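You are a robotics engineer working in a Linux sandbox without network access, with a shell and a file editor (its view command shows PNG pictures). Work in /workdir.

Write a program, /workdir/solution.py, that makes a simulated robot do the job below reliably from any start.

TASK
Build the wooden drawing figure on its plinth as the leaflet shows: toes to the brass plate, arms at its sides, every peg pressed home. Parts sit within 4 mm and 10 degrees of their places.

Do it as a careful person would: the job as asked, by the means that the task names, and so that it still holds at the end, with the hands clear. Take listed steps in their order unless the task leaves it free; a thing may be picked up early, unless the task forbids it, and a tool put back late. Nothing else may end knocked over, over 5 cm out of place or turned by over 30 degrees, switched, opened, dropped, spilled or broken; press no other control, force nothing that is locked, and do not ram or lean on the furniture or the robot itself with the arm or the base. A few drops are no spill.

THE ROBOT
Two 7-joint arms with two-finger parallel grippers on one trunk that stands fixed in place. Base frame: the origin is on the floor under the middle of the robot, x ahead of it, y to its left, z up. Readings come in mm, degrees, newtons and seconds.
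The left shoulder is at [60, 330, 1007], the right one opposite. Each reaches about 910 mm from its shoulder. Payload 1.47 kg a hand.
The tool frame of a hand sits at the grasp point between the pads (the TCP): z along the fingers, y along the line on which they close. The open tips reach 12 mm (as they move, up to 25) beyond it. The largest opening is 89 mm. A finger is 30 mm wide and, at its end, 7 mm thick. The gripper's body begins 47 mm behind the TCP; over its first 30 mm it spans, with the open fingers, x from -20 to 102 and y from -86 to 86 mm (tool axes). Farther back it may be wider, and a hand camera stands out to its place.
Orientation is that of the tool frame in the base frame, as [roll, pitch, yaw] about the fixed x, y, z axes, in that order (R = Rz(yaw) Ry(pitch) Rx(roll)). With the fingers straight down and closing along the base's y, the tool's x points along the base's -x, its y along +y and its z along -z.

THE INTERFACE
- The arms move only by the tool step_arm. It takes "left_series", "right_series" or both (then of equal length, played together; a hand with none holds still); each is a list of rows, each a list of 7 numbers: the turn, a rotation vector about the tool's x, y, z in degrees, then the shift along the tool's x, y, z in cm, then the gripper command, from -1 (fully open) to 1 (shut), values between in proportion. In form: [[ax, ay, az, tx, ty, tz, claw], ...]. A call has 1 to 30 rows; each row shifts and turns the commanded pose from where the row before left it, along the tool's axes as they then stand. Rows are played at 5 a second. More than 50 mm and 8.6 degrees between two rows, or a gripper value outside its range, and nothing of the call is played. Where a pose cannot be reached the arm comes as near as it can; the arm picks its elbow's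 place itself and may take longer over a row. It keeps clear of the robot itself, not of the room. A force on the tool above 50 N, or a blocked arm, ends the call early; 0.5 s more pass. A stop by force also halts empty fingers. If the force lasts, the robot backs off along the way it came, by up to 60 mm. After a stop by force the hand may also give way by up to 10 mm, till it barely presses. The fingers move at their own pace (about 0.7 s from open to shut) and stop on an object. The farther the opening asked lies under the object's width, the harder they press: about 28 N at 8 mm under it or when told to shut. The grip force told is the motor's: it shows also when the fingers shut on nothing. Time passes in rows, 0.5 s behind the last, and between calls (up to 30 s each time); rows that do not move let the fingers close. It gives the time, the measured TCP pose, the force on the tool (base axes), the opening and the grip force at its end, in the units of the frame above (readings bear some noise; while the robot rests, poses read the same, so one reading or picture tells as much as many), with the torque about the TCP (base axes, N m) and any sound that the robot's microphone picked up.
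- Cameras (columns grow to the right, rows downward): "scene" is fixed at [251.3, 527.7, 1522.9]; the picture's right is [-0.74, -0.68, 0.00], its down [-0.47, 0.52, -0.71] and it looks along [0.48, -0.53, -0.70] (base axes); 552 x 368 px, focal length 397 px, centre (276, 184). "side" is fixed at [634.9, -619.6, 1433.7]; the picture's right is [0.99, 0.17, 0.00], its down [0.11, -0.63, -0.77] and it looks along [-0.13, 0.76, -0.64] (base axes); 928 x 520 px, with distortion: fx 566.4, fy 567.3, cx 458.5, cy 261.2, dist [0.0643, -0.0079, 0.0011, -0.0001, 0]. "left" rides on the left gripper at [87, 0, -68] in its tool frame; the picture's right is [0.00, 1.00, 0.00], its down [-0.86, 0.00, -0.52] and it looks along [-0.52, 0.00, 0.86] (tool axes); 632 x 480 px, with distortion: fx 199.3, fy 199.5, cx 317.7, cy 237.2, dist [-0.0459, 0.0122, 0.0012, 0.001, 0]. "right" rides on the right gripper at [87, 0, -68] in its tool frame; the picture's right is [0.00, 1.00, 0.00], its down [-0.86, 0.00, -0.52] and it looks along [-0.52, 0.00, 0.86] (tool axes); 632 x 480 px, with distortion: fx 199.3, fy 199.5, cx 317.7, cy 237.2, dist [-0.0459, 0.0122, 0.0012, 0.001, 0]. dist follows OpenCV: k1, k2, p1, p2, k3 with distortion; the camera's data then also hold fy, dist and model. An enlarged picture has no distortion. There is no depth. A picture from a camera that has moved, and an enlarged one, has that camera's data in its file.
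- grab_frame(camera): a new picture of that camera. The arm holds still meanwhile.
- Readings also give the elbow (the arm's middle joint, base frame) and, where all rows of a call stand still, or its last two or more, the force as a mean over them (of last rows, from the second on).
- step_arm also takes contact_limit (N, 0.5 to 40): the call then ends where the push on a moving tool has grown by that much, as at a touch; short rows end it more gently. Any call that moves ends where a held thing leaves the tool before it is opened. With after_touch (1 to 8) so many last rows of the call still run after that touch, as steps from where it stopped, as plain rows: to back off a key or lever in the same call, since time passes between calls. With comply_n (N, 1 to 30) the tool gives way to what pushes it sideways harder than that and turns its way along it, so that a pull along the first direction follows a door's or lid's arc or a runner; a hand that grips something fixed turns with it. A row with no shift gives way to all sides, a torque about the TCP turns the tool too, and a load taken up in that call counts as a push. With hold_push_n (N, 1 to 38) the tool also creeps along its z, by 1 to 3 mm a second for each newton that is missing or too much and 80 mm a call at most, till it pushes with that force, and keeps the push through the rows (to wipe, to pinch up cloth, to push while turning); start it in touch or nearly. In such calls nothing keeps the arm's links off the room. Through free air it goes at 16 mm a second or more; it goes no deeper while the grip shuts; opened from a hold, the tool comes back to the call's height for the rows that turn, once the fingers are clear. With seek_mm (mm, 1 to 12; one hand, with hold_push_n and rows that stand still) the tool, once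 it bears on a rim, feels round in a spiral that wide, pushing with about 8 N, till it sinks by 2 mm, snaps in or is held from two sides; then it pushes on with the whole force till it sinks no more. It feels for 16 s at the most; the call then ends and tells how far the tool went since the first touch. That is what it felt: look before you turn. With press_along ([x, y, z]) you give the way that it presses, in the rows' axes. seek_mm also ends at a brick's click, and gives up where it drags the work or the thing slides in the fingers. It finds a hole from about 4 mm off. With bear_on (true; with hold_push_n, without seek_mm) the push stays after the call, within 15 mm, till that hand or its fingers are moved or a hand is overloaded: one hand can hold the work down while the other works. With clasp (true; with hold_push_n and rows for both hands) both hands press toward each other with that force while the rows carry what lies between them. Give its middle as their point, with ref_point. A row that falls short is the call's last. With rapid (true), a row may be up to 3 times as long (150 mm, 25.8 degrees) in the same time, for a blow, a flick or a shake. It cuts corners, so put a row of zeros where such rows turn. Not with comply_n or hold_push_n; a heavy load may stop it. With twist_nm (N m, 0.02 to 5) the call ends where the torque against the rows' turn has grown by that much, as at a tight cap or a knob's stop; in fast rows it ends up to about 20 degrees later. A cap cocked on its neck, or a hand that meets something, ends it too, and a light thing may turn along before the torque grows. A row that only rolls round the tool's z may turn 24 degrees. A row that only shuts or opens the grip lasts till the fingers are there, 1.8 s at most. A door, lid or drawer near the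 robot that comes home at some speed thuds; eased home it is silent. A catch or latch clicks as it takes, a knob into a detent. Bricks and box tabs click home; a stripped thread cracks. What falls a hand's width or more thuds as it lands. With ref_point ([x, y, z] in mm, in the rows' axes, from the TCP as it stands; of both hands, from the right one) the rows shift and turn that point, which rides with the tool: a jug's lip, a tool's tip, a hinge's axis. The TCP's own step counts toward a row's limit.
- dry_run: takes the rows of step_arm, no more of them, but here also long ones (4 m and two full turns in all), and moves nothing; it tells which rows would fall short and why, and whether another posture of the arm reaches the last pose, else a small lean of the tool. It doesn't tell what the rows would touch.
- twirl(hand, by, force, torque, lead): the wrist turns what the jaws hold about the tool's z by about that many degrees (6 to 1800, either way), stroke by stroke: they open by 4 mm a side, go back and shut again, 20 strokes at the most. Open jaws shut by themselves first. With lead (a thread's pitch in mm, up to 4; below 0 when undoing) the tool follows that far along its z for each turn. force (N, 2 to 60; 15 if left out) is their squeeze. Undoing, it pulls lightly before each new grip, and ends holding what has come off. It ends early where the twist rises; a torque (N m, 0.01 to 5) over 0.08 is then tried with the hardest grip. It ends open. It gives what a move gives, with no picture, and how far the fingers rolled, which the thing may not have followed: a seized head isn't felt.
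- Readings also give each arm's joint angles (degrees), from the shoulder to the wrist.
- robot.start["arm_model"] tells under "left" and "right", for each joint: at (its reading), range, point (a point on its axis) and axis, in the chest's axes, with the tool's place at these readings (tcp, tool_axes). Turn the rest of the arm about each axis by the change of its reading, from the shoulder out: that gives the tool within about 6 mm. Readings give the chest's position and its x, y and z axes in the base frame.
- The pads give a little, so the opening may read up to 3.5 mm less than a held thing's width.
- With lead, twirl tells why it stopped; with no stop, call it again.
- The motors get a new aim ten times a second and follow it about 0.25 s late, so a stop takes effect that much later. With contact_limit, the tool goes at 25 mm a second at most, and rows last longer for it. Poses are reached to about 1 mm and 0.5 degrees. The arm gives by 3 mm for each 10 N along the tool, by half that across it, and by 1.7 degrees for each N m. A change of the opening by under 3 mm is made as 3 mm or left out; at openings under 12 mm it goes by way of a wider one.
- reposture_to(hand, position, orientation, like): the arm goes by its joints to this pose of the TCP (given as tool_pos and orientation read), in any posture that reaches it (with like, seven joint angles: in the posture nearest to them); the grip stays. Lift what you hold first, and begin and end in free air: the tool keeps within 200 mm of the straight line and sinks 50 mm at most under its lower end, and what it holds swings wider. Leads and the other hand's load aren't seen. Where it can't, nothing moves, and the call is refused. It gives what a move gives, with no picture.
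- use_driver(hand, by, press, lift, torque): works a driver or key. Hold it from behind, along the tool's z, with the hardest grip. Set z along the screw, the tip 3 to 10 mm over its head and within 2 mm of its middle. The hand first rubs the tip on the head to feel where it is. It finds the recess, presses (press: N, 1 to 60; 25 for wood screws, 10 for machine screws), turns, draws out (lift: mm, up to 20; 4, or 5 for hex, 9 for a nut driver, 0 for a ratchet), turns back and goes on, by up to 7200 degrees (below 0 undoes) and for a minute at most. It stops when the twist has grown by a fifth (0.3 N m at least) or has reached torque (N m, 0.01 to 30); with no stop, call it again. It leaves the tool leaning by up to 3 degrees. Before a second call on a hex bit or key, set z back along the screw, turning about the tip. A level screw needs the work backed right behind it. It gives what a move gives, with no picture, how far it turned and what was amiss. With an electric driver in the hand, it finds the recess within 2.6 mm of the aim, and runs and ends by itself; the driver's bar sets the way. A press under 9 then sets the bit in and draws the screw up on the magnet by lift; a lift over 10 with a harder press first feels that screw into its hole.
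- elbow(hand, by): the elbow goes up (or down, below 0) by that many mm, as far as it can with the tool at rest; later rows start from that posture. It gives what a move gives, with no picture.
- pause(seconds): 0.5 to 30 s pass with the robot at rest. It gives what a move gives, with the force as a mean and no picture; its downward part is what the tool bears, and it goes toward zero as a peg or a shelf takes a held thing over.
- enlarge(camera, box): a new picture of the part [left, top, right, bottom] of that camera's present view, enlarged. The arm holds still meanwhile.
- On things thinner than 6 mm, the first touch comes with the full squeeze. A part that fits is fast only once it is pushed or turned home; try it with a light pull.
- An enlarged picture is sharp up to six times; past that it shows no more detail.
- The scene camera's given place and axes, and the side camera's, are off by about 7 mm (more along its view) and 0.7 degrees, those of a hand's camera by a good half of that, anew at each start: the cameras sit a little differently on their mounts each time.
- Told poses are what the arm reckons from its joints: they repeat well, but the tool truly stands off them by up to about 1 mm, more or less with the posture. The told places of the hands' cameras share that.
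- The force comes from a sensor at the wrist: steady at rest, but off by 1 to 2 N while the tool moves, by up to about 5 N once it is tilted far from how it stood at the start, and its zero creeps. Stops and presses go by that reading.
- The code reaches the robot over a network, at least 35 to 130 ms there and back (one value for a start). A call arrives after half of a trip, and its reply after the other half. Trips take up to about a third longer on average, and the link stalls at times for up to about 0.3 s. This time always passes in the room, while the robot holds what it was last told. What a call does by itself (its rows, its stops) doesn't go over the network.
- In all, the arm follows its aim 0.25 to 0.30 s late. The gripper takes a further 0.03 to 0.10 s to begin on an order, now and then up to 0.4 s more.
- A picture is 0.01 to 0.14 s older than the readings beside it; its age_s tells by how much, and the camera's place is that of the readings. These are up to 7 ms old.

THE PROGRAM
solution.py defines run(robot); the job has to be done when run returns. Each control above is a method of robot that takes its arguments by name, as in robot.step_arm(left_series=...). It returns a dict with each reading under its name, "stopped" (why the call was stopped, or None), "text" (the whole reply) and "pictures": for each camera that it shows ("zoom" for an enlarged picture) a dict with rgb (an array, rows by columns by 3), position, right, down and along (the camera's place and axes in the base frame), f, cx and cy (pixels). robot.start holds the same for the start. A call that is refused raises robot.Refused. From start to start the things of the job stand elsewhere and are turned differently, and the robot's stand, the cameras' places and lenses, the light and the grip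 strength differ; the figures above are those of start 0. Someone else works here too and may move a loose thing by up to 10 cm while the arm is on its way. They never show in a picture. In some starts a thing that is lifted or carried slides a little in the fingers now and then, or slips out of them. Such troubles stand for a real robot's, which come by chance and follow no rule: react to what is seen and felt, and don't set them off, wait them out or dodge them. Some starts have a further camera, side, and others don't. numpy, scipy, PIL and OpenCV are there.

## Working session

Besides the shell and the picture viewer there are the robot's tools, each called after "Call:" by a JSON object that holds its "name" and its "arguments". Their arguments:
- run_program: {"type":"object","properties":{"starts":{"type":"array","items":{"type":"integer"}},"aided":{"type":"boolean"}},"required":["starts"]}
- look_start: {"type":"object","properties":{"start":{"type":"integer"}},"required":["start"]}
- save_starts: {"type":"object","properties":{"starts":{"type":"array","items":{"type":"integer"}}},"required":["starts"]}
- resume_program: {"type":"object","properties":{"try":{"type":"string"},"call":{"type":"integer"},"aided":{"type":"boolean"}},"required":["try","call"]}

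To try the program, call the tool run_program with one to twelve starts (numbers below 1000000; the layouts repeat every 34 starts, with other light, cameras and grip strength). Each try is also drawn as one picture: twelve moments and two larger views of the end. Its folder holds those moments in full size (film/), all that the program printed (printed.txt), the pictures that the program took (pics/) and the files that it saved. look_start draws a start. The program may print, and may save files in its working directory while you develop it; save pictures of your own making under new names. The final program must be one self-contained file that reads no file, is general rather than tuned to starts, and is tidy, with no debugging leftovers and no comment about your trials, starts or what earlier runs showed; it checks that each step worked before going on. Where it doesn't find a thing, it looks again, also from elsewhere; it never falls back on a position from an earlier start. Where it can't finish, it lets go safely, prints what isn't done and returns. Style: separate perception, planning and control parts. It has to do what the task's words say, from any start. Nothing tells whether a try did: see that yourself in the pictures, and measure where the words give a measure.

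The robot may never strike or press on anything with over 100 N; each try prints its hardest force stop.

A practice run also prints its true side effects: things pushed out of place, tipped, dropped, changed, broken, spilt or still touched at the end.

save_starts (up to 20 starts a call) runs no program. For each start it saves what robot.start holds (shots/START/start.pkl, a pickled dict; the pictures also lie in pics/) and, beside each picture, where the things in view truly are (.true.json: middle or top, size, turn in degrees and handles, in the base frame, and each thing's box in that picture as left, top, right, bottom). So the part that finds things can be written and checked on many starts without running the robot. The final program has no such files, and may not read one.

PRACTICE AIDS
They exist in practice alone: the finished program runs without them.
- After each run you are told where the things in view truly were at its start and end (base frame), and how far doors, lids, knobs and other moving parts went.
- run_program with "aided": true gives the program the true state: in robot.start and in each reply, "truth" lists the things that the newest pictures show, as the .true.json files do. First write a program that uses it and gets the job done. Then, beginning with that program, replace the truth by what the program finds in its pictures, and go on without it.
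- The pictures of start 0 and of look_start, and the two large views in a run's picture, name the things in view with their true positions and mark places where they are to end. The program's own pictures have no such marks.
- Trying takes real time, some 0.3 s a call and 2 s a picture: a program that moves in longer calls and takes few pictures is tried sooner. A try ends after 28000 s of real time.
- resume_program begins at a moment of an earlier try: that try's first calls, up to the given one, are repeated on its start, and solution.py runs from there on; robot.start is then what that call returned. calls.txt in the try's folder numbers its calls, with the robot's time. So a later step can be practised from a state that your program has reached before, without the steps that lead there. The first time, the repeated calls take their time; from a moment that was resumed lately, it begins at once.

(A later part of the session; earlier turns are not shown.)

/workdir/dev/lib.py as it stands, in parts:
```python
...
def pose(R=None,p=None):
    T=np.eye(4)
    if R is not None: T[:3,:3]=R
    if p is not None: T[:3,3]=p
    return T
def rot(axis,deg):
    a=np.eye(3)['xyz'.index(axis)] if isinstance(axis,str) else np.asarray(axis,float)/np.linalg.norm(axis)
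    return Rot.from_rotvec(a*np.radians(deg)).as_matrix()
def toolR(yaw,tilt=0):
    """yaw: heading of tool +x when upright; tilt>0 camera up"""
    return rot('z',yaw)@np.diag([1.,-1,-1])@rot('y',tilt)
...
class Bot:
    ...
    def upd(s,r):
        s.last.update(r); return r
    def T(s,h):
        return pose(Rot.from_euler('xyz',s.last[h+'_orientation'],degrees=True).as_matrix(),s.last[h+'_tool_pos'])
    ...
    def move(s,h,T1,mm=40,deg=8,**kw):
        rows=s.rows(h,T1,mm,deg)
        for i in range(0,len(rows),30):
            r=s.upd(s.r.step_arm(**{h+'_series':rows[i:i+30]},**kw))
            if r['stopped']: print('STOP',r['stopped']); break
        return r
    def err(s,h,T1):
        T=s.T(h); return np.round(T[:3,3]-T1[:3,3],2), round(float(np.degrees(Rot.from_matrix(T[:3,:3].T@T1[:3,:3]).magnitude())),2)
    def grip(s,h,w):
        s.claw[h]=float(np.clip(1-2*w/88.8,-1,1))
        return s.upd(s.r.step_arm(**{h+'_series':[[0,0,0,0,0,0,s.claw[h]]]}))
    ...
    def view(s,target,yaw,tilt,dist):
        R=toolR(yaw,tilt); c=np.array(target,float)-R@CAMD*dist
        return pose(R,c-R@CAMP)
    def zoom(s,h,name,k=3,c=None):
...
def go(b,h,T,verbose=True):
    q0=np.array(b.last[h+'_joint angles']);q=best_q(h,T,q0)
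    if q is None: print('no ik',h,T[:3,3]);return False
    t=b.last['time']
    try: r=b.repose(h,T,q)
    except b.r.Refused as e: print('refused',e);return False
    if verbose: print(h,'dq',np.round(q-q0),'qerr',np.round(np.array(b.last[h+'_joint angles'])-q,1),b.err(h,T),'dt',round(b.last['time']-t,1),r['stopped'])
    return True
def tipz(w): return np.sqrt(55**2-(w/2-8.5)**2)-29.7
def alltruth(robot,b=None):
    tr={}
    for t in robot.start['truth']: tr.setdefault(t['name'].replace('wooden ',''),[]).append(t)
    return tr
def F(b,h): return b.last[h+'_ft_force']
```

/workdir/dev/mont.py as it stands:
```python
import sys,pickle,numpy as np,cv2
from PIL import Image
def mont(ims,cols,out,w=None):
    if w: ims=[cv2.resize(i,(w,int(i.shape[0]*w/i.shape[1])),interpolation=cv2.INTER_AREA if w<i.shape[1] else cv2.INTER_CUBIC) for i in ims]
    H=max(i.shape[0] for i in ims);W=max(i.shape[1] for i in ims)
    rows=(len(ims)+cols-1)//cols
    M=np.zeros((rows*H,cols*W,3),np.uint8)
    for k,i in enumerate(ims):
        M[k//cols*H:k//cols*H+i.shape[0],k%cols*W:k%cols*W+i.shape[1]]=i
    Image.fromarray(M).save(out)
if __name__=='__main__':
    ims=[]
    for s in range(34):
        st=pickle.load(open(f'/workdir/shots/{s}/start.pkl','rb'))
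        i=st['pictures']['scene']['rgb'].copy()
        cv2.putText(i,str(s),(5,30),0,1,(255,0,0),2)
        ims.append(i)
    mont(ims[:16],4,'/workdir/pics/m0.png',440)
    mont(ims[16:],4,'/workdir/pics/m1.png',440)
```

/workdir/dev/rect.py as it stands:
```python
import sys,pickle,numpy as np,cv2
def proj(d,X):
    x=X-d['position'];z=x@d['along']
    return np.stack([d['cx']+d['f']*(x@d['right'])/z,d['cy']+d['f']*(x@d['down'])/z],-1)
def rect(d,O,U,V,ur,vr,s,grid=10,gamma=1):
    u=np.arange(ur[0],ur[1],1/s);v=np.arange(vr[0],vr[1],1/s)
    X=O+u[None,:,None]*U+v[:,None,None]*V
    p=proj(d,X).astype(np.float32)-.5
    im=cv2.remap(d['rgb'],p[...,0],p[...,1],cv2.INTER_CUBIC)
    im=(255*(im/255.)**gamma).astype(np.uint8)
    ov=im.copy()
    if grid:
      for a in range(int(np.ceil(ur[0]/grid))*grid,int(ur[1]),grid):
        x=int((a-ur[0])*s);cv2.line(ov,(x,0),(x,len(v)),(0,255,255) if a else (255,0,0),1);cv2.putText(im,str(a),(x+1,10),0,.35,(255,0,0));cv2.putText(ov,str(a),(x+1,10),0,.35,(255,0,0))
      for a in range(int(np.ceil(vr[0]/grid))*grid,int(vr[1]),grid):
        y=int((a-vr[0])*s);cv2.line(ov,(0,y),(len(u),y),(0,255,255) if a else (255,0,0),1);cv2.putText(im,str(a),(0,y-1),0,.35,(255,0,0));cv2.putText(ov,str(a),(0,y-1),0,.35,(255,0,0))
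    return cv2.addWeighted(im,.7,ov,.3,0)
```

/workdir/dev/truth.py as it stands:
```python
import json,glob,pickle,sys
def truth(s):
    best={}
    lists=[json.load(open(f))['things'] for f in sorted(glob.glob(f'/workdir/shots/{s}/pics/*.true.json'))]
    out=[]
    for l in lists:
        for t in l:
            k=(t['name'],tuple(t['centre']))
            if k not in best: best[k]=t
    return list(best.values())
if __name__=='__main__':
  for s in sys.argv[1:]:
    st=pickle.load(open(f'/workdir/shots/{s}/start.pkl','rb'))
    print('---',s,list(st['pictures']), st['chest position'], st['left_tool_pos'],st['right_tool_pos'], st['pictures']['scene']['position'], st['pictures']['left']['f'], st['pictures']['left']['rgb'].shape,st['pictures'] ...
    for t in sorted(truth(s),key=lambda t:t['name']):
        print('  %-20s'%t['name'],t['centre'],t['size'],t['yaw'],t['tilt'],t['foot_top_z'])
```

View /workdir/runs/006_start14/film.png

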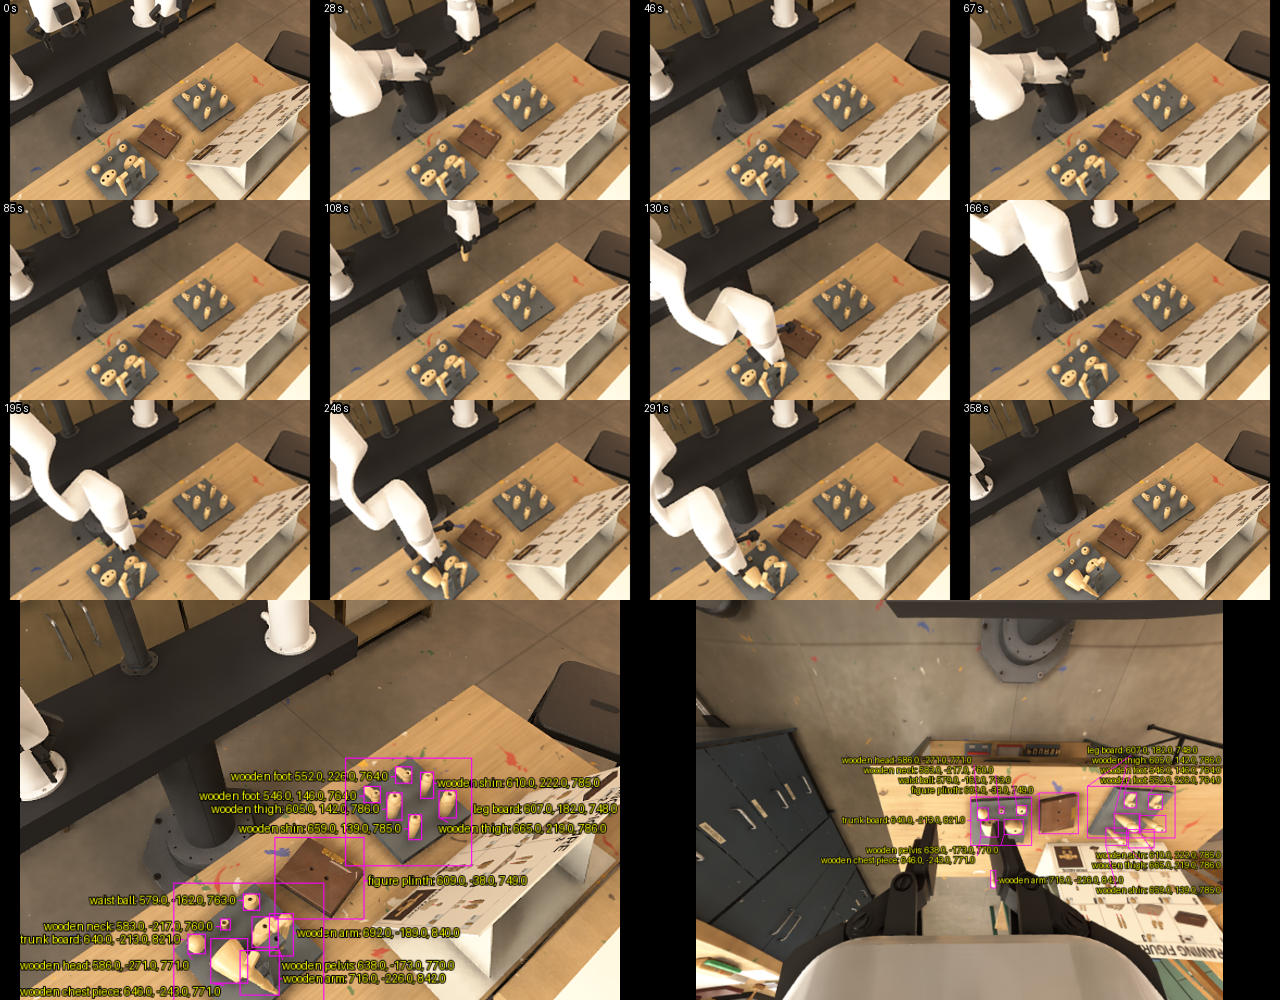

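```bash
cd /workdir; python3 - <<'E'
import sys,pickle,numpy as np
sys.path.insert(0,'dev')
from mont import mont
L=lambda n:pickle.load(open(f'runs/006_start14/{n}.pkl','rb'))['rgb'][::-1,::-1]
mont([L(f'{n}{k}') for n in('foot','shin','pelvis','waist','head','arm') for k in (0,2,3,'own')],4,'pics/a.png',440)
E
```

```text
(no output)
```

View /workdir/pics/a.png

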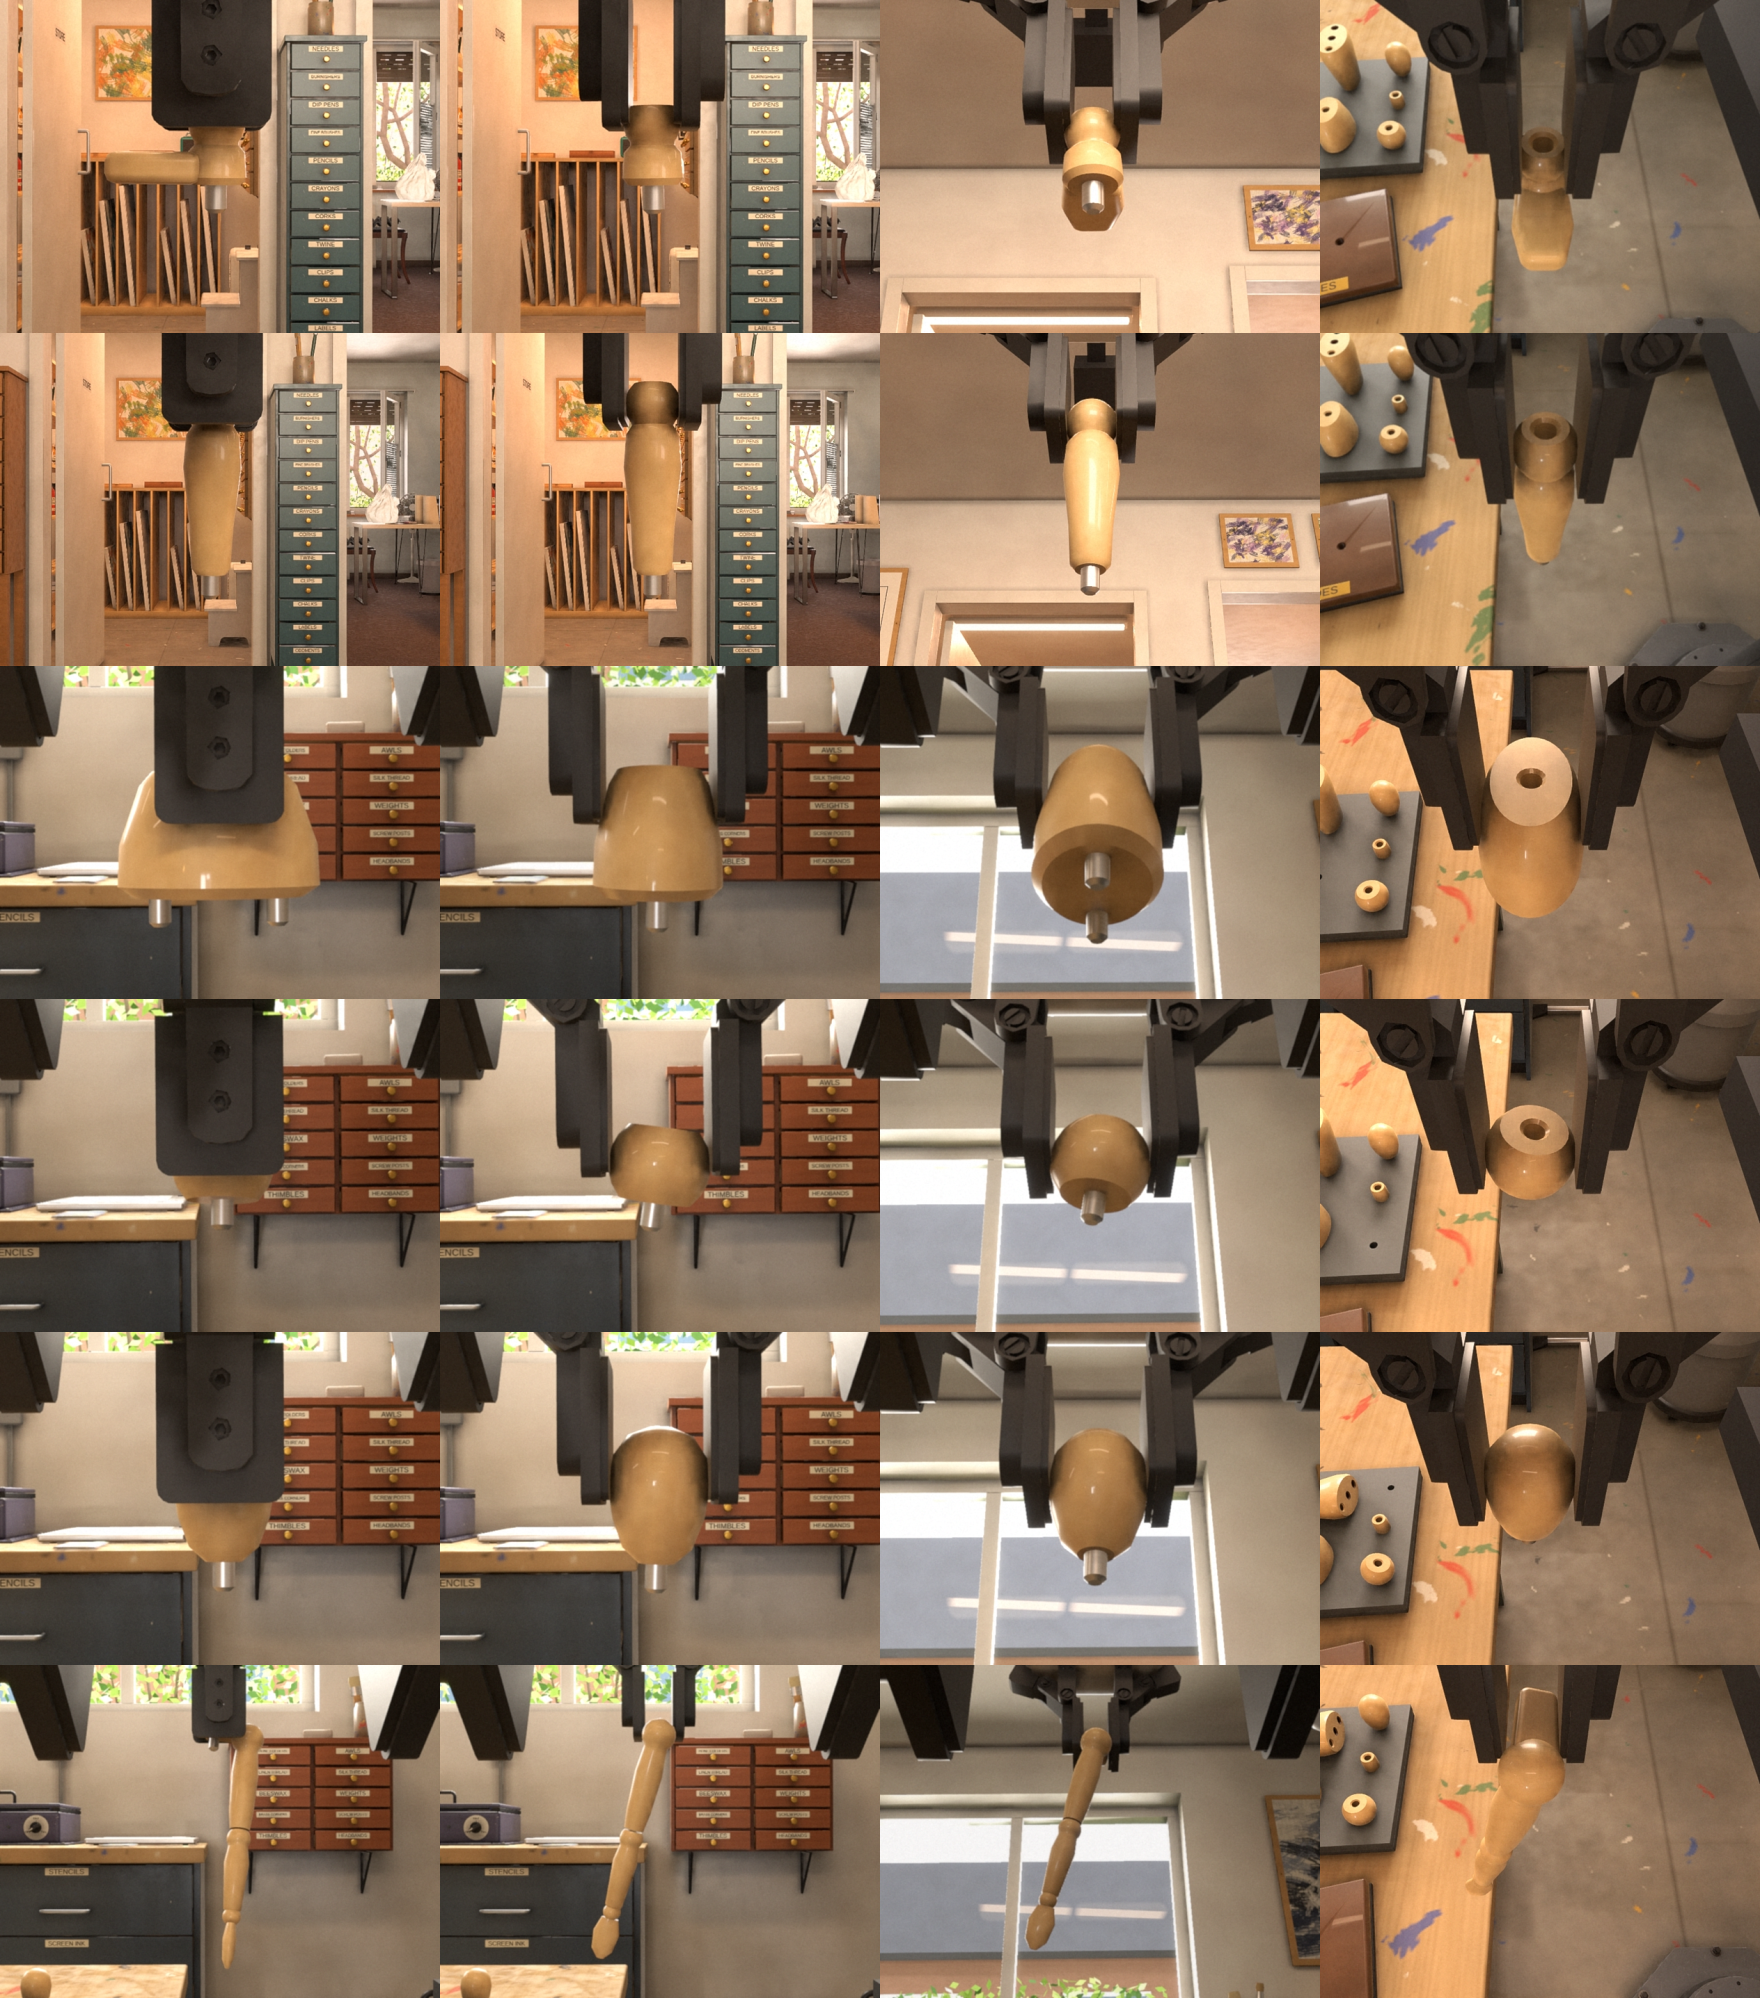

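```bash
cd /workdir; python3 - <<'E'
import sys,pickle,numpy as np
sys.path.insert(0,'dev')
from mont import mont
from rect import *
L=lambda n:pickle.load(open(f'runs/006_start14/{n}.pkl','rb'))
def R(n,ax,ur,vr,s=11):
    d=L(n);T=d['Tright' if d['cam']=='left' else 'Tleft'];return rect(d,T[:3,3],T[:3,ax],T[:3,2],ur,vr,s,5,.8)
from PIL import Image
a=np.hstack([R('foot0',0,(-15,38),(10,55)),R('foot2',1,(-15,15),(10,55)),R('neck2',1,(-15,15),(10,55)),R('waist2',1,(-22,22),(5,50))])
b=np.hstack([R('pelvis0',0,(-35,35),(3,65)),R('pelvis2',1,(-22,22),(3,65)),R('head2',1,(-21,22),(-2,60))])
Image.fromarray(np.vstack([a,b])).save('pics/a.png')
c=np.hstack([R('shin2',1,(-18,18),(5,90)),R('thigh0',0,(-18,18),(5,90))])
d=np.hstack([R('arm0',0,(-30,25),(0,170),5.5),R('arm2',1,(-25,55),(0,170),5.5)])
Image.fromarray(np.hstack([c,d])).save('pics/b.png')
E
```

```text
(no output)
```

View /workdir/pics/a.png

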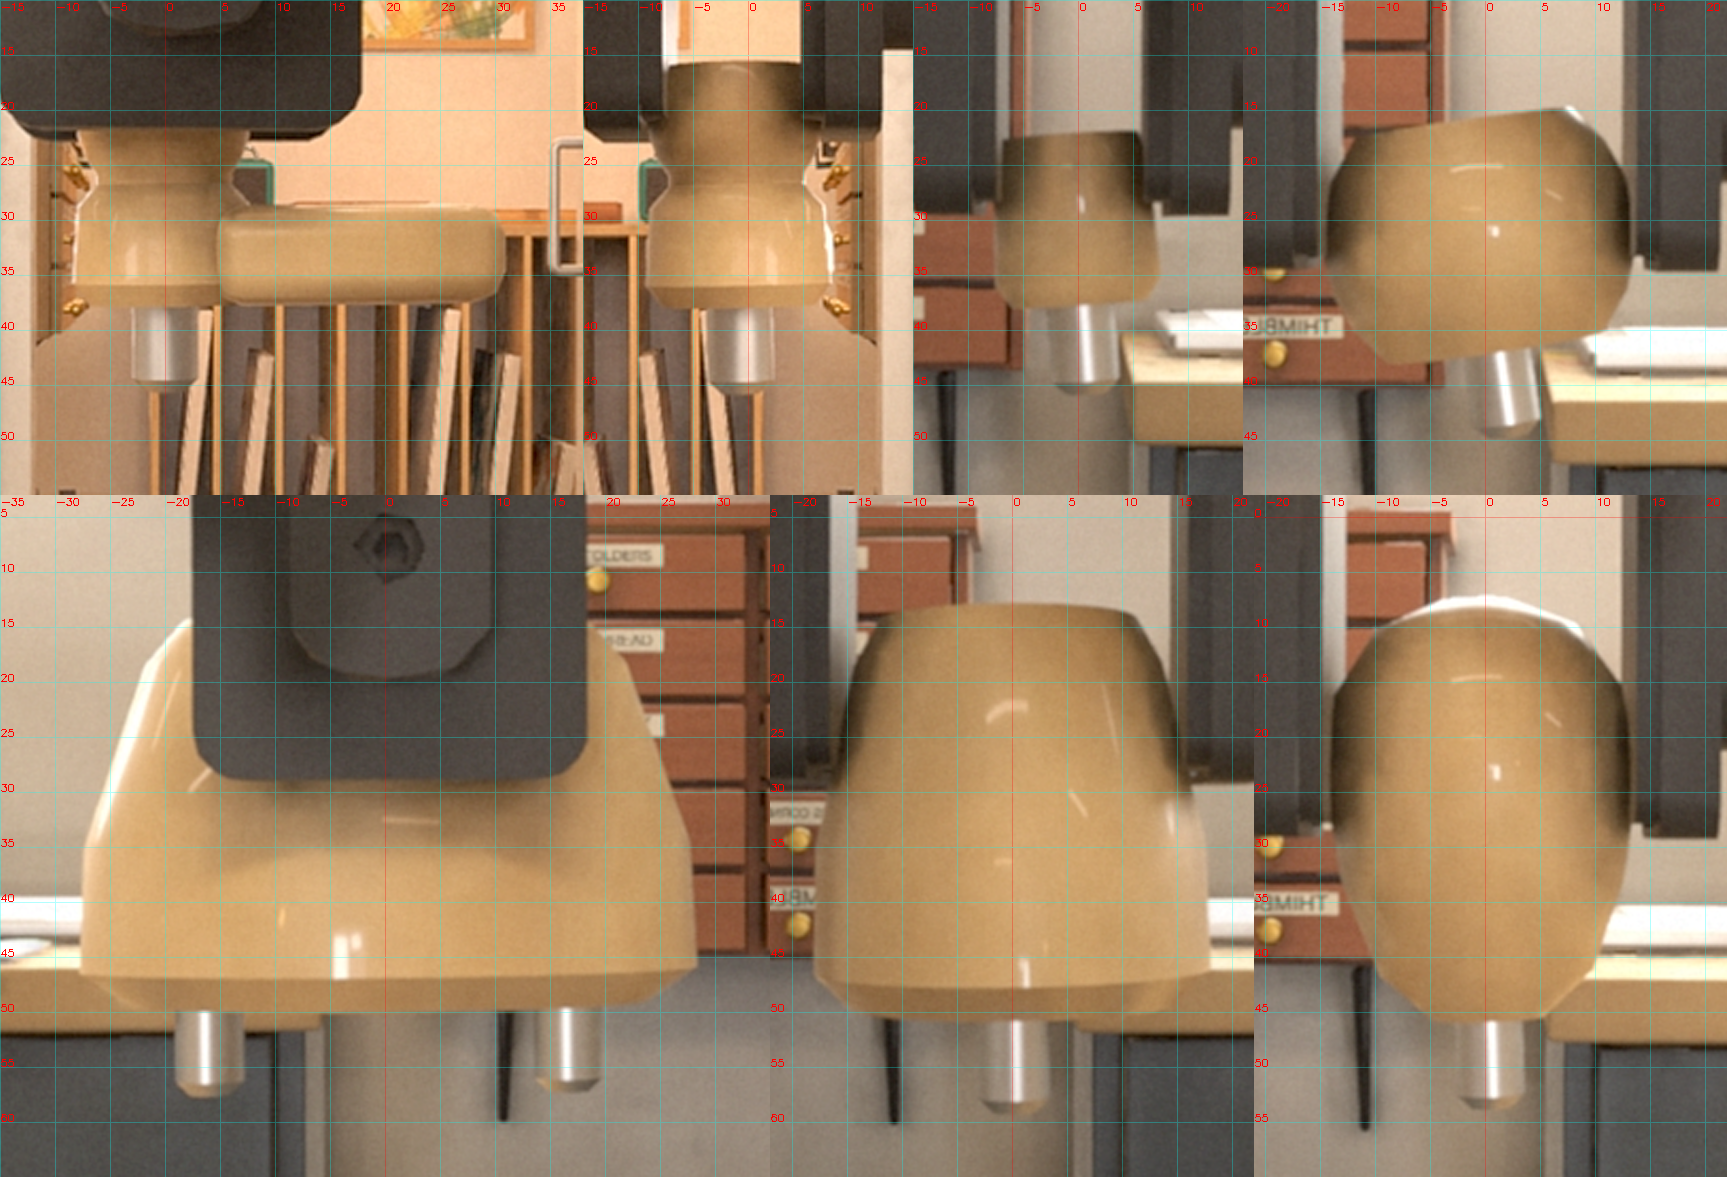

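View /workdir/pics/b.png

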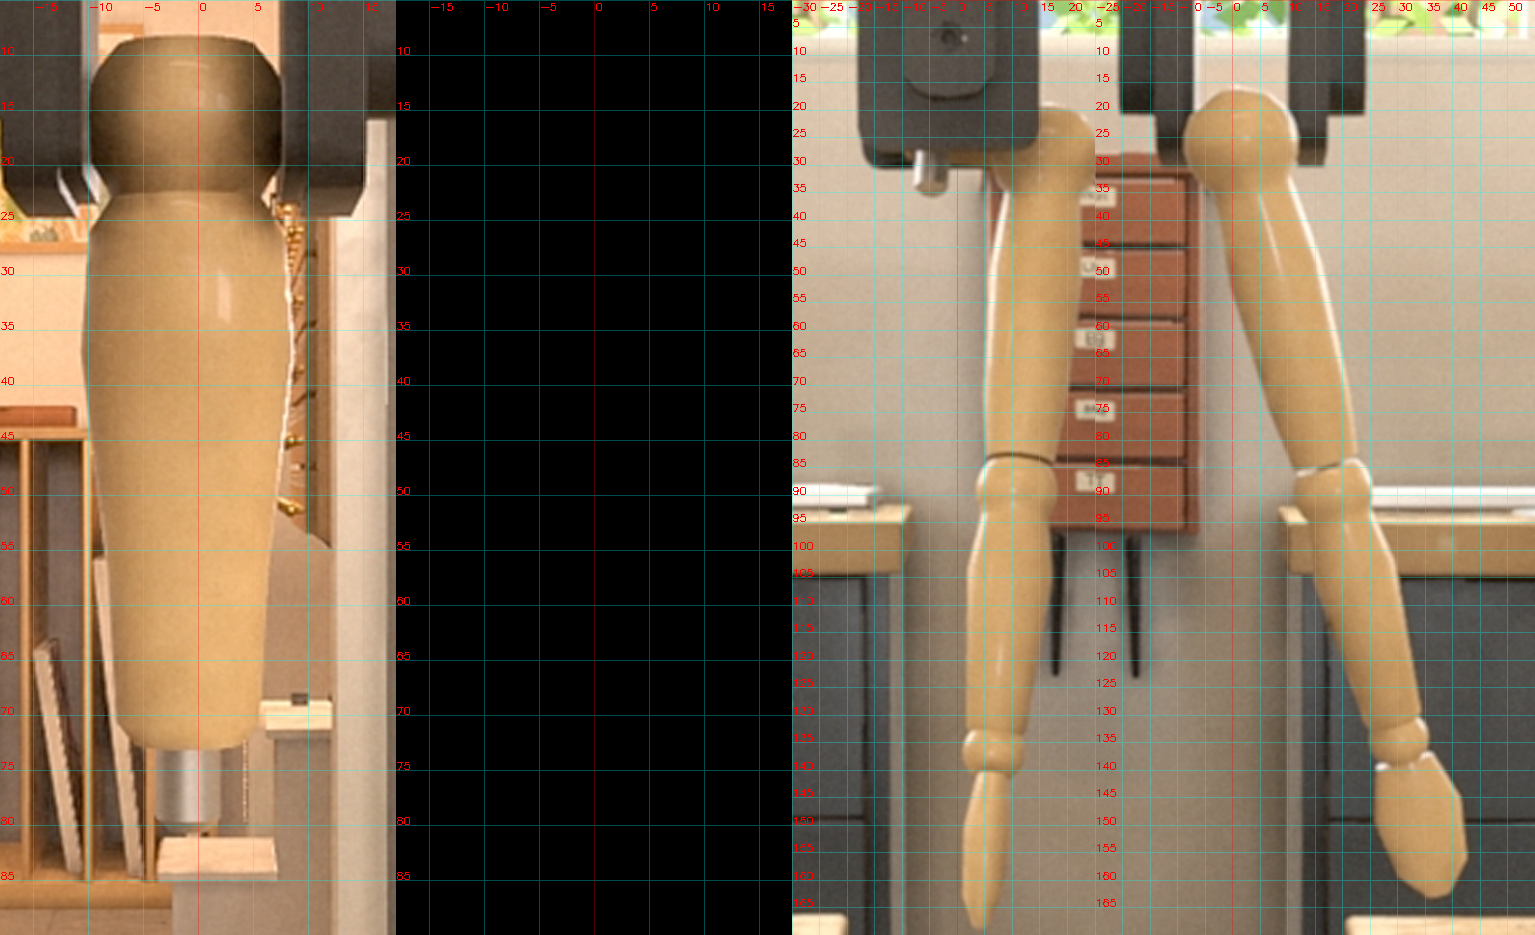

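```bash
cd /workdir; python3 - <<'E'
import sys,pickle,numpy as np
sys.path.insert(0,'dev')
from lib import *
from rect import *
from PIL import Image
L=lambda n,r='006_start14':pickle.load(open(f'runs/{r}/{n}.pkl','rb'))
R=rot('z',-165)
a=rect(L('plinth1'),np.array([609,-38,758.]),R[:,0],-R[:,1],(-70,70),(-60,60),5,10,.7)
R=rot('z',-85)
b=rect(L('L0','004_start11'),np.array([656,242,757.]),R[:,0],-R[:,1],(-100,100),(-100,100),3,10,.7)
R=rot('z',-93)
c=rect(L('R0','004_start11'),np.array([648,-149,757.]),R[:,0],-R[:,1],(-100,100),(-100,100),3,10,.7)
Image.fromarray(np.hstack([a,b,c])).save('pics/a.png')
E
python3 - <<'E'
import sys
sys.path.insert(0,'/workdir/dev')
from lib import *
from truth import truth
import collections
acc=collections.defaultdict(list)
for s in range(34):
    T=truth(s)
    for bn in('leg board','trunk board'):
        B=[t for t in T if t['name']==bn]
        if not B: continue
        B=B[0];R=rot('z',B['yaw'])
        for t in T:
            if t['tilt']==0 and t['foot_top_z'][0]>745:
                p=R.T@(np.array(t['centre'])-B['centre'])
                if abs(p[:2]).max()<85: acc[(bn,t['name'],int(round(p[0]/15)),int(round(p[1]/15)))].append([*p[:2],(t['yaw']-B['yaw'])%360])
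for k,v in sorted(acc.items()): print(k[:2],len(v),np.round(np.mean(v,0),1))
E
```

```text
('leg board', 'wooden foot') 1 [-79. -77.  72.]
('leg board', 'wooden foot') 1 [-61. -77. 173.]
('leg board', 'wooden foot') 11 [-40.  -59.1   0. ]
('leg board', 'wooden foot') 1 [-13. -78. 158.]
('leg board', 'wooden foot') 1 [ 42. -78. 192.]
('leg board', 'wooden foot') 9 [ 40.  -58.9   0. ]
('leg board', 'wooden shin') 14 [-40.  -0.   0.]
('leg board', 'wooden shin') 15 [39.9 55.1  0. ]
('leg board', 'wooden thigh') 21 [-40.1  55.    0. ]
('leg board', 'wooden thigh') 15 [40.  0.  0.]
('trunk board', 'waist ball') 14 [-55.  -57.9   0. ]
('trunk board', 'wooden arm') 23 [-29.5  65.9 180. ]
('trunk board', 'wooden arm') 23 [29.7 65.8  0. ]
('trunk board', 'wooden chest piece') 6 [44.9  0.1  0. ]
('trunk board', 'wooden head') 23 [ 54.9 -58.2   0. ]
('trunk board', 'wooden neck') 15 [ -0.1 -58.    0. ]
('trunk board', 'wooden pelvis') 23 [-40.  -0.   0.]
```

View /workdir/pics/a.png

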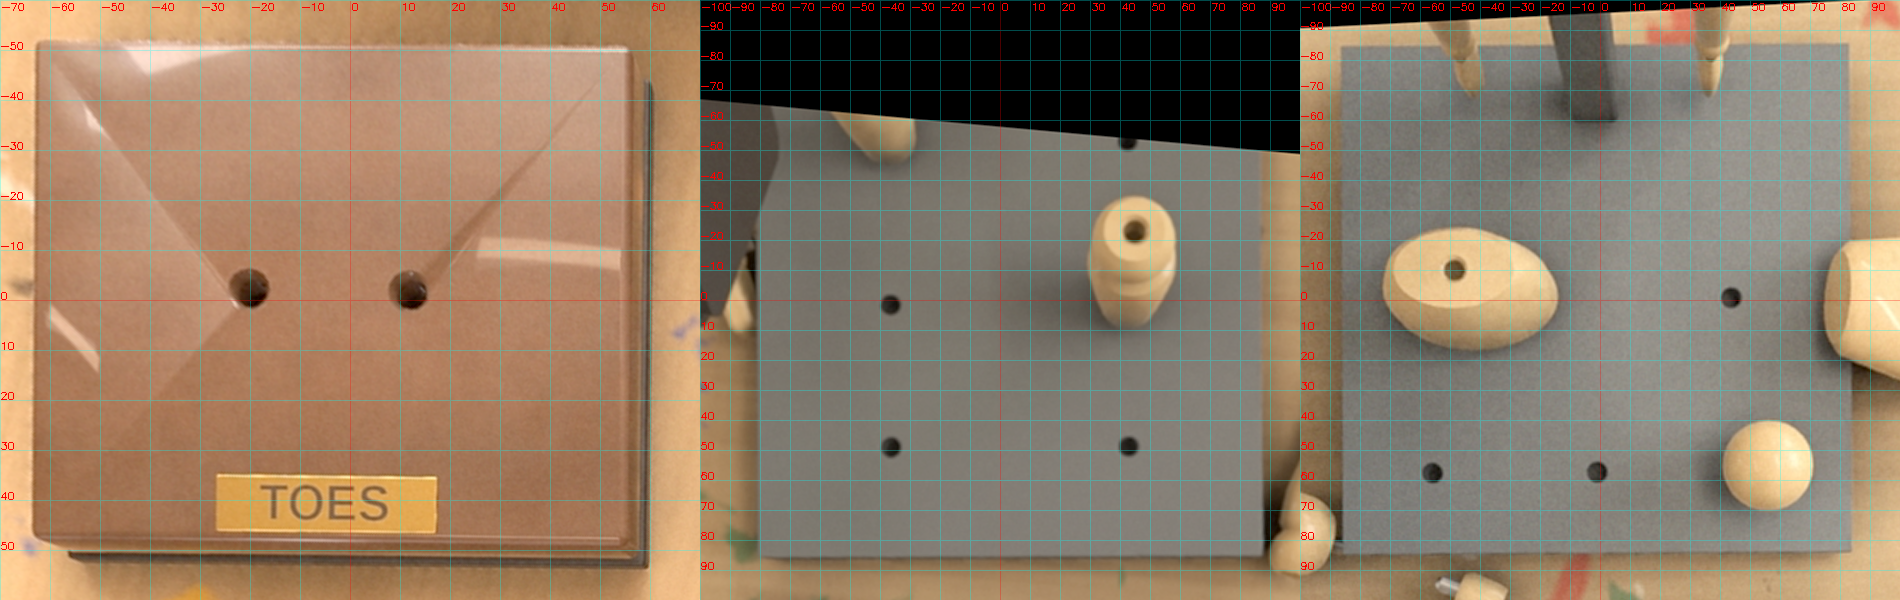

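```bash
cd /workdir; cat > dev/e4.py <<'E'
def extra(r):
    return [l for l in r['text'].split('\n') if not any(l.startswith(k) for k in('time','left_','right_','chest'))]
def near(y,c=180):
    return (y-c+90)%180-90+c
def run(robot):
    b=Bot(robot)
    tr=alltruth(robot)
    pl=tr['figure plinth'][0]; Rp=rot('z',pl['yaw']); P0=np.array(pl['centre'])+[0,0,9]
    go(b,'right',pose(toolR(180),[380,-400,1080]),False)
    h='left'
    z=0
    for nm,wd,H,dep in(('foot',17,22,19),('shin',20,64,32),('thigh',26,66,32)):
      for k,side in enumerate((1,-1)):
        t=tr[nm][k]; c=np.array(t['centre']); yaw=t['yaw']
        if nm=='foot': c=c+rot('z',yaw)@[0,11,0]
        y0=near(yaw+90)
        base=np.array([c[0],c[1],757.])
        up=np.array([0,0,H-dep+tipz(wd)])
        G=pose(toolR(y0),base+up);A=G.copy();A[2,3]=990
        go(b,h,A,False);b.grip(h,wd+16);b.move(h,G,mm=20);b.grip(h,0)
        G=b.T(h)
        print(nm,k,'open',b.last[h+'_opening'])
        b.move(h,A,mm=25)
        y1=y0+(pl['yaw']-yaw) if nm=='foot' else near(pl['yaw'])
        D=pose(toolR(y1),P0+Rp@[16*side,0,z]+up)
        A=D.copy();A[2,3]=max(990,D[2,3]+40)
        go(b,h,A,False)
        U=D.copy();U[2,3]+=11;b.move(h,U,mm=20);b.move(h,U)
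        f0=np.array(F(b,h))
        if k==0:
          for i in range(18):
            r=b.upd(robot.step_arm(left_series=[[0,0,0,0,0,.1,1]]))
            f=np.array(F(b,h))-f0
            print('   ',i,b.err(h,D),np.round(f,1),extra(r))
            if f[2]>30: break
        else:
            r=b.upd(robot.step_arm(left_series=[[0,0,0,0,0,.1,1]]*14,contact_limit=3));print('   touch',b.err(h,D),np.round(F(b,h)-f0,1),extra(r))
            r=b.upd(robot.step_arm(left_series=[[0,0,0,0,0,0,1]]*10,hold_push_n=25,seek_mm=4));print('   seek',b.err(h,D),np.round(F(b,h)-f0,1),extra(r),r['time'])
            r=b.upd(robot.step_arm(left_series=[[0,0,0,0,0,0,1]]*10,hold_push_n=25));print('   push',b.err(h,D),np.round(F(b,h)-f0,1),extra(r),r['time'])
        b.grip(h,wd+10);b.move(h,A,mm=20)
      z+=H
    go(b,h,pose(toolR(180),[400,400,1080]),False)
    go(b,'right',b.view(P0+[0,0,80],180,-50,300),False)
    d=b.zoom('right','legs',2.5)
    for t in d['truth']: print(t['name'],t['centre'],t['yaw'],t['tilt'])
E
cat dev/lib.py dev/e4.py > solution.py
```

```text
(no output)
```

Call:
{"name": "run_program", "arguments": {"starts": [14], "aided": true}}

```text
start 14: the program ran to its end; ended at 220 s after 127 calls; force stops 0; side effects: none; picture: runs/007_start14/film.png
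truly, at the start (base frame, mm): figure plinth middle [609.0, -38.0, 749.0], turned -165.0 degrees; wooden pelvis middle [625.0, -173.0, 770.0], turned -86.0 degrees; wooden arm middle [691.0, -178.0, 840.0], turned 94.0 degrees; wooden arm middle [696.0, -237.0, 840.0], turned -86.0 degrees; wooden foot middle [551.0, 227.0, 764.0], turned -94.0 degrees; wooden shin middle [610.0, 223.0, 785.0], turned -94.0 degrees; wooden thigh middle [665.0, 220.0, 786.0], turned -94.0 degrees; wooden foot middle [546.0, 147.0, 764.0], turned -94.0 degrees; wooden shin middle [660.0, 140.0, 785.0], turned -94.0 degrees; wooden thigh middle [605.0, 143.0, 786.0], turned -94.0 degrees; waist ball middle [566.0, -162.0, 763.0], turned -86.0 degrees; wooden chest piece middle [631.0, -257.0, 784.0], turned -86.0 degrees; wooden neck middle [570.0, -217.0, 760.0], turned -86.0 degrees; wooden head middle [574.0, -272.0, 771.0], turned -86.0 degrees; leg board middle [607.0, 183.0, 748.0], turned -94.0 degrees; figure leaflet middle [832.0, 180.0, 873.0], turned -90.0 degrees
truly, at the end (base frame, mm): figure plinth middle [609.0, -38.0, 749.0], turned -165.0 degrees; wooden pelvis middle [625.0, -173.0, 770.0], turned -86.0 degrees; wooden arm middle [691.0, -178.0, 840.0], turned 94.0 degrees; wooden arm middle [696.0, -237.0, 840.0], turned -86.0 degrees; wooden foot middle [588.0, -33.0, 766.0], turned -148.0 degrees; wooden shin middle [594.0, -42.0, 811.0], turned -72.0 degrees; wooden thigh middle [594.0, -42.0, 877.0], turned -62.0 degrees; wooden foot middle [619.0, -25.0, 765.0], turned -149.0 degrees; wooden shin middle [625.0, -34.0, 808.0], turned -61.0 degrees; wooden thigh middle [625.0, -34.0, 873.0], turned -67.0 degrees; waist ball middle [566.0, -162.0, 763.0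], turned -86.0 degrees; wooden chest piece middle [631.0, -257.0, 784.0], turned -86.0 degrees; wooden neck middle [570.0, -217.0, 760.0], turned -86.0 degrees; wooden head middle [574.0, -272.0, 771.0], turned -86.0 degrees; trunk board middle [628.0, -212.0, 821.0], turned -86.0 degrees; leg board middle [607.0, 183.0, 748.0], turned -94.0 degrees
 (array([-0.55,  0.44,  2.48]), 0.17) [ 0.7 -0.7  4.8] ["left joints allow a turn about the tool's z of: [60.0, -320.0]"]
    10 (array([ 0.05, -0.26,  2.48]), 0.17) [ 0.2 -0.3  5.9] ["left joints allow a turn about the tool's z of: [60.0, -320.0]"]
    11 (array([ 0.15, -0.46,  2.38]), 0.25) [ 0.1 -0.3  7.4] ["left joints allow a turn about the tool's z of: [60.0, -320.0]"]
    12 (array([ 0.05, -0.36,  2.38]), 0.25) [ 0.  -0.4  7.3] ["left joints allow a turn about the tool's z of: [60.0, -320.0]"]
    13 (array([ 0.15, -0.56,  2.28]), 0.25) [-0.1 -0.2  8.5] ["left joints allow a turn about the tool's z of: [60.0, -320.0]"]
    14 (array([ 0.45, -0.76,  2.28]), 0.3) [-0.1  0.   9.5] ["left joints allow a turn about the tool's z of: [60.0, -320.0]"]
    15 (array([ 0.15, -0.56,  2.18]), 0.37) [-0.1  0.  10.6] ["left joints allow a turn about the tool's z of: [60.0, -320.0]"]
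    16 (array([ 1.25, -0.46,  2.08]), 0.44) [-0.5  0.1 11.9] ["left joints allow a turn about the tool's z of: [60.0, -320.0]"]
    17 (array([ 1.25, -0.66,  1.98]), 0.51) [-0.3  0.1 13.1] ["left joints allow a turn about the tool's z of: [60.0, -320.0]"]
thigh 1 open 25.3
   touch (array([ 0.65, -0.24,  1.88]), 0.41) [-0.1 -0.2  1. ] ["left joints allow a turn about the tool's z of: [50.0, -320.0]", "stopped in row 14 (left hand): the force on the tool changed by as much as was asked; the commanded pose now lies on the row's line, as far along as the tool got"]
   seek (array([-1.05, -1.54, -1.72]), 0.66) [-0.1 -0.4  7.7] ["left joints allow a turn about the tool's z of: [50.0, -320.0]", 'the left tool went since the first touch: [-2.3, -0.9, -3.2]'] 208.7
   push (array([  1.55,  -1.14, -12.02]), 1.54) [-0.9  1.8 21.5] ["left joints allow a turn about the tool's z of: [60.0, -320.0]", 'heard: snap'] 211.3
figure plinth [609.0, -38.0, 749.0] -165.0 0
wooden pelvis [625.0, -173.0, 770.0] -86.0 0
wooden arm [691.0, -178.0, 840.0] 94.0 0
wooden arm [696.0, -237.0, 840.0] -86.0 0
wooden foot [588.0, -33.0, 766.0] -148.0 0
wooden shin [594.0, -42.0, 811.0] -72.0 0
wooden thigh [594.0, -42.0, 877.0] -62.0 0
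wooden foot [619.0, -25.0, 765.0] -149.0 0
wooden shin [625.0, -34.0, 808.0] -61.0 0
wooden thigh [625.0, -34.0, 873.0] -67.0 0
waist ball [566.0, -162.0, 763.0] -86.0 0
wooden chest piece [631.0, -257.0, 784.0] -86.0 0
wooden neck [570.0, -217.0, 760.0] -86.0 0
wooden head [574.0, -272.0, 771.0] -86.0 0
trunk board [628.0, -212.0, 821.0] -86.0 0
leg board [607.0, 183.0, 748.0] -94.0 0
```

```bash
cd /workdir; sed -e 's/"left joints allow[^"]*",\?//' -e 's/array//' -e 's/; the commanded pose.*//' runs/007_start14/printed.txt | head -62 | awk 'NR<=26 || NR%2==0 || /touch|seek|push|open/'; python3 -c "
import pickle
from PIL import Image
Image.fromarray(pickle.load(open('runs/007_start14/legs.pkl','rb'))['rgb'][::-1,::-1]).save('pics/a.png')"
```

```text
foot 0 open 18.0
    0 (([-0.35, -0.26,  9.5 ]), 0.49) [-0.2 -0.2 -0.1] []
    1 (([-0.15, -0.06,  8.3 ]), 0.49) [-0.2  0.   0.1] []
    2 (([-0.35,  0.14,  7.5 ]), 0.49) [-0.3  0.   0.2] []
    3 (([-0.35,  0.04,  6.5 ]), 0.49) [-0.4  0.1  0.4] []
    4 (([-0.35,  0.04,  6.5 ]), 0.49) [-0.9  0.5  2.2] []
    5 (([-0.35,  0.14,  6.4 ]), 0.49) [-1.4  1.1  3.8] []
    6 (([-0.15,  0.84,  5.2 ]), 0.57) [-1.7  1.8  4.1] []
    7 (([-0.35,  0.54,  2.1 ]), 0.55) [-1.2  1.6 -0.1] []
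    8 (([-0.05,  0.64,  1.8 ]), 0.49) [-0.2  1.2  0.8] []
    9 (([-0.25,  0.74,  1.1 ]), 0.54) [-0.5  0.8  1.5] []
    10 (([-0.25,  0.74,  0.3 ]), 0.49) [-0.5  0.2  1.9] []
    11 (([-0.25,  0.74,  0.2 ]), 0.57) [-1.3  0.7  3.9] []
    12 (([-0.15,  0.64,  0.1 ]), 0.57) [-2.1  1.2  5.7] []
    13 (([-0.15,  0.54,  0.1 ]), 0.66) [-2.7  1.7  6.8] []
    14 (([-0.05,  0.54,  0.  ]), 0.66) [-2.7  1.9  7. ] []
    15 (([0.05, 0.54, 0.  ]), 0.66) [-3.5  2.3  8.4] []
    16 (([ 0.15,  0.44, -0.1 ]), 0.64) [-4.3  2.9 10.1] []
    17 (([ 0.15,  0.44, -0.1 ]), 0.74) [-5.2  3.5 11.7] []
foot 1 open 18.0
refused it found no way there; nothing moved
   touch (([ 1.15, -0.04,  5.8 ]), 0.22) [ 0.   0.2 -0.1] [ "stopped in row 9 (left hand): the force on the tool changed by as much as was asked
   seek (([ 0.35, -0.94, -2.6 ]), 1.33) [-0.4  0.2  2.9] [ 'the left tool went since the first touch: [-0.6, -1.1, -8.4]', 'stopped in row 10 (left hand): it sank and bears again, or is held from two sides
   push (([ 0.65, -1.04, -2.9 ]), 1.32) [-11.5   6.4  25.1] [] 62.6
shin 0 open 19.1
    0 (([ 0.25, -0.06,  9.92]), 0.14) [ 0.1 -0.1 -0.2] []
    2 (([ 0.15, -0.06,  8.02]), 0.14) [ 0.4  0.  -0.1] []
    4 (([ 0.35, -0.16,  5.72]), 0.14) [ 0.2 -0.2 -0.2] []
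    6 (([ 0.25, -0.06,  3.92]), 0.14) [ 0.2 -0.1  0.2] []
    8 (([0.75, 0.14, 2.52]), 0.17) [0.1 0.  0.9] []
    10 (([0.85, 0.04, 2.32]), 0.14) [-0.4  0.3  3.8] []
    12 (([ 1.25, -0.26,  2.32]), 0.14) [-1.3  1.   6.6] []
    14 (([ 1.15, -0.26,  2.22]), 0.33) [-0.6  1.4  8.7] []
    16 (([ 1.45, -1.06,  2.02]), 0.37) [-1.2  1.7 11.2] []
shin 1 open 19.1
   touch (([0.35, 0.06, 2.92]), 0.3) [0.1 0.2 0.9] [ "stopped in row 11 (left hand): the force on the tool changed by as much as was asked
   seek (([ 0.95,  0.66, -0.58]), 1.24) [-0.9 -0.8  8.4] [ 'the left tool went since the first touch: [0.5, 0.5, -3.4]'] 136.5
   push (([ 3.55,  0.76, -9.38]), 0.65) [-4.2  3.7 22.6] [ 'heard: snap, snap'] 139.1
thigh 0 open 25.3
    1 (([-0.25,  0.54,  8.68]), 0.22) [ 0.  -0.2  0.1] []
    3 (([0.05, 0.64, 6.28]), 0.14) [-0.4 -0.4  0.1] []
    5 (([-0.05,  0.24,  4.28]), 0.14) [ 0.  -0.5  0.1] []
    7 (([-0.65,  0.94,  2.78]), 0.1) [ 0.5 -0.6  2.1] []
    9 (([-0.55,  0.44,  2.48]), 0.17) [ 0.7 -0.7  4.8] []
    11 (([ 0.15, -0.46,  2.38]), 0.25) [ 0.1 -0.3  7.4] []
    13 (([ 0.15, -0.56,  2.28]), 0.25) [-0.1 -0.2  8.5] []
```

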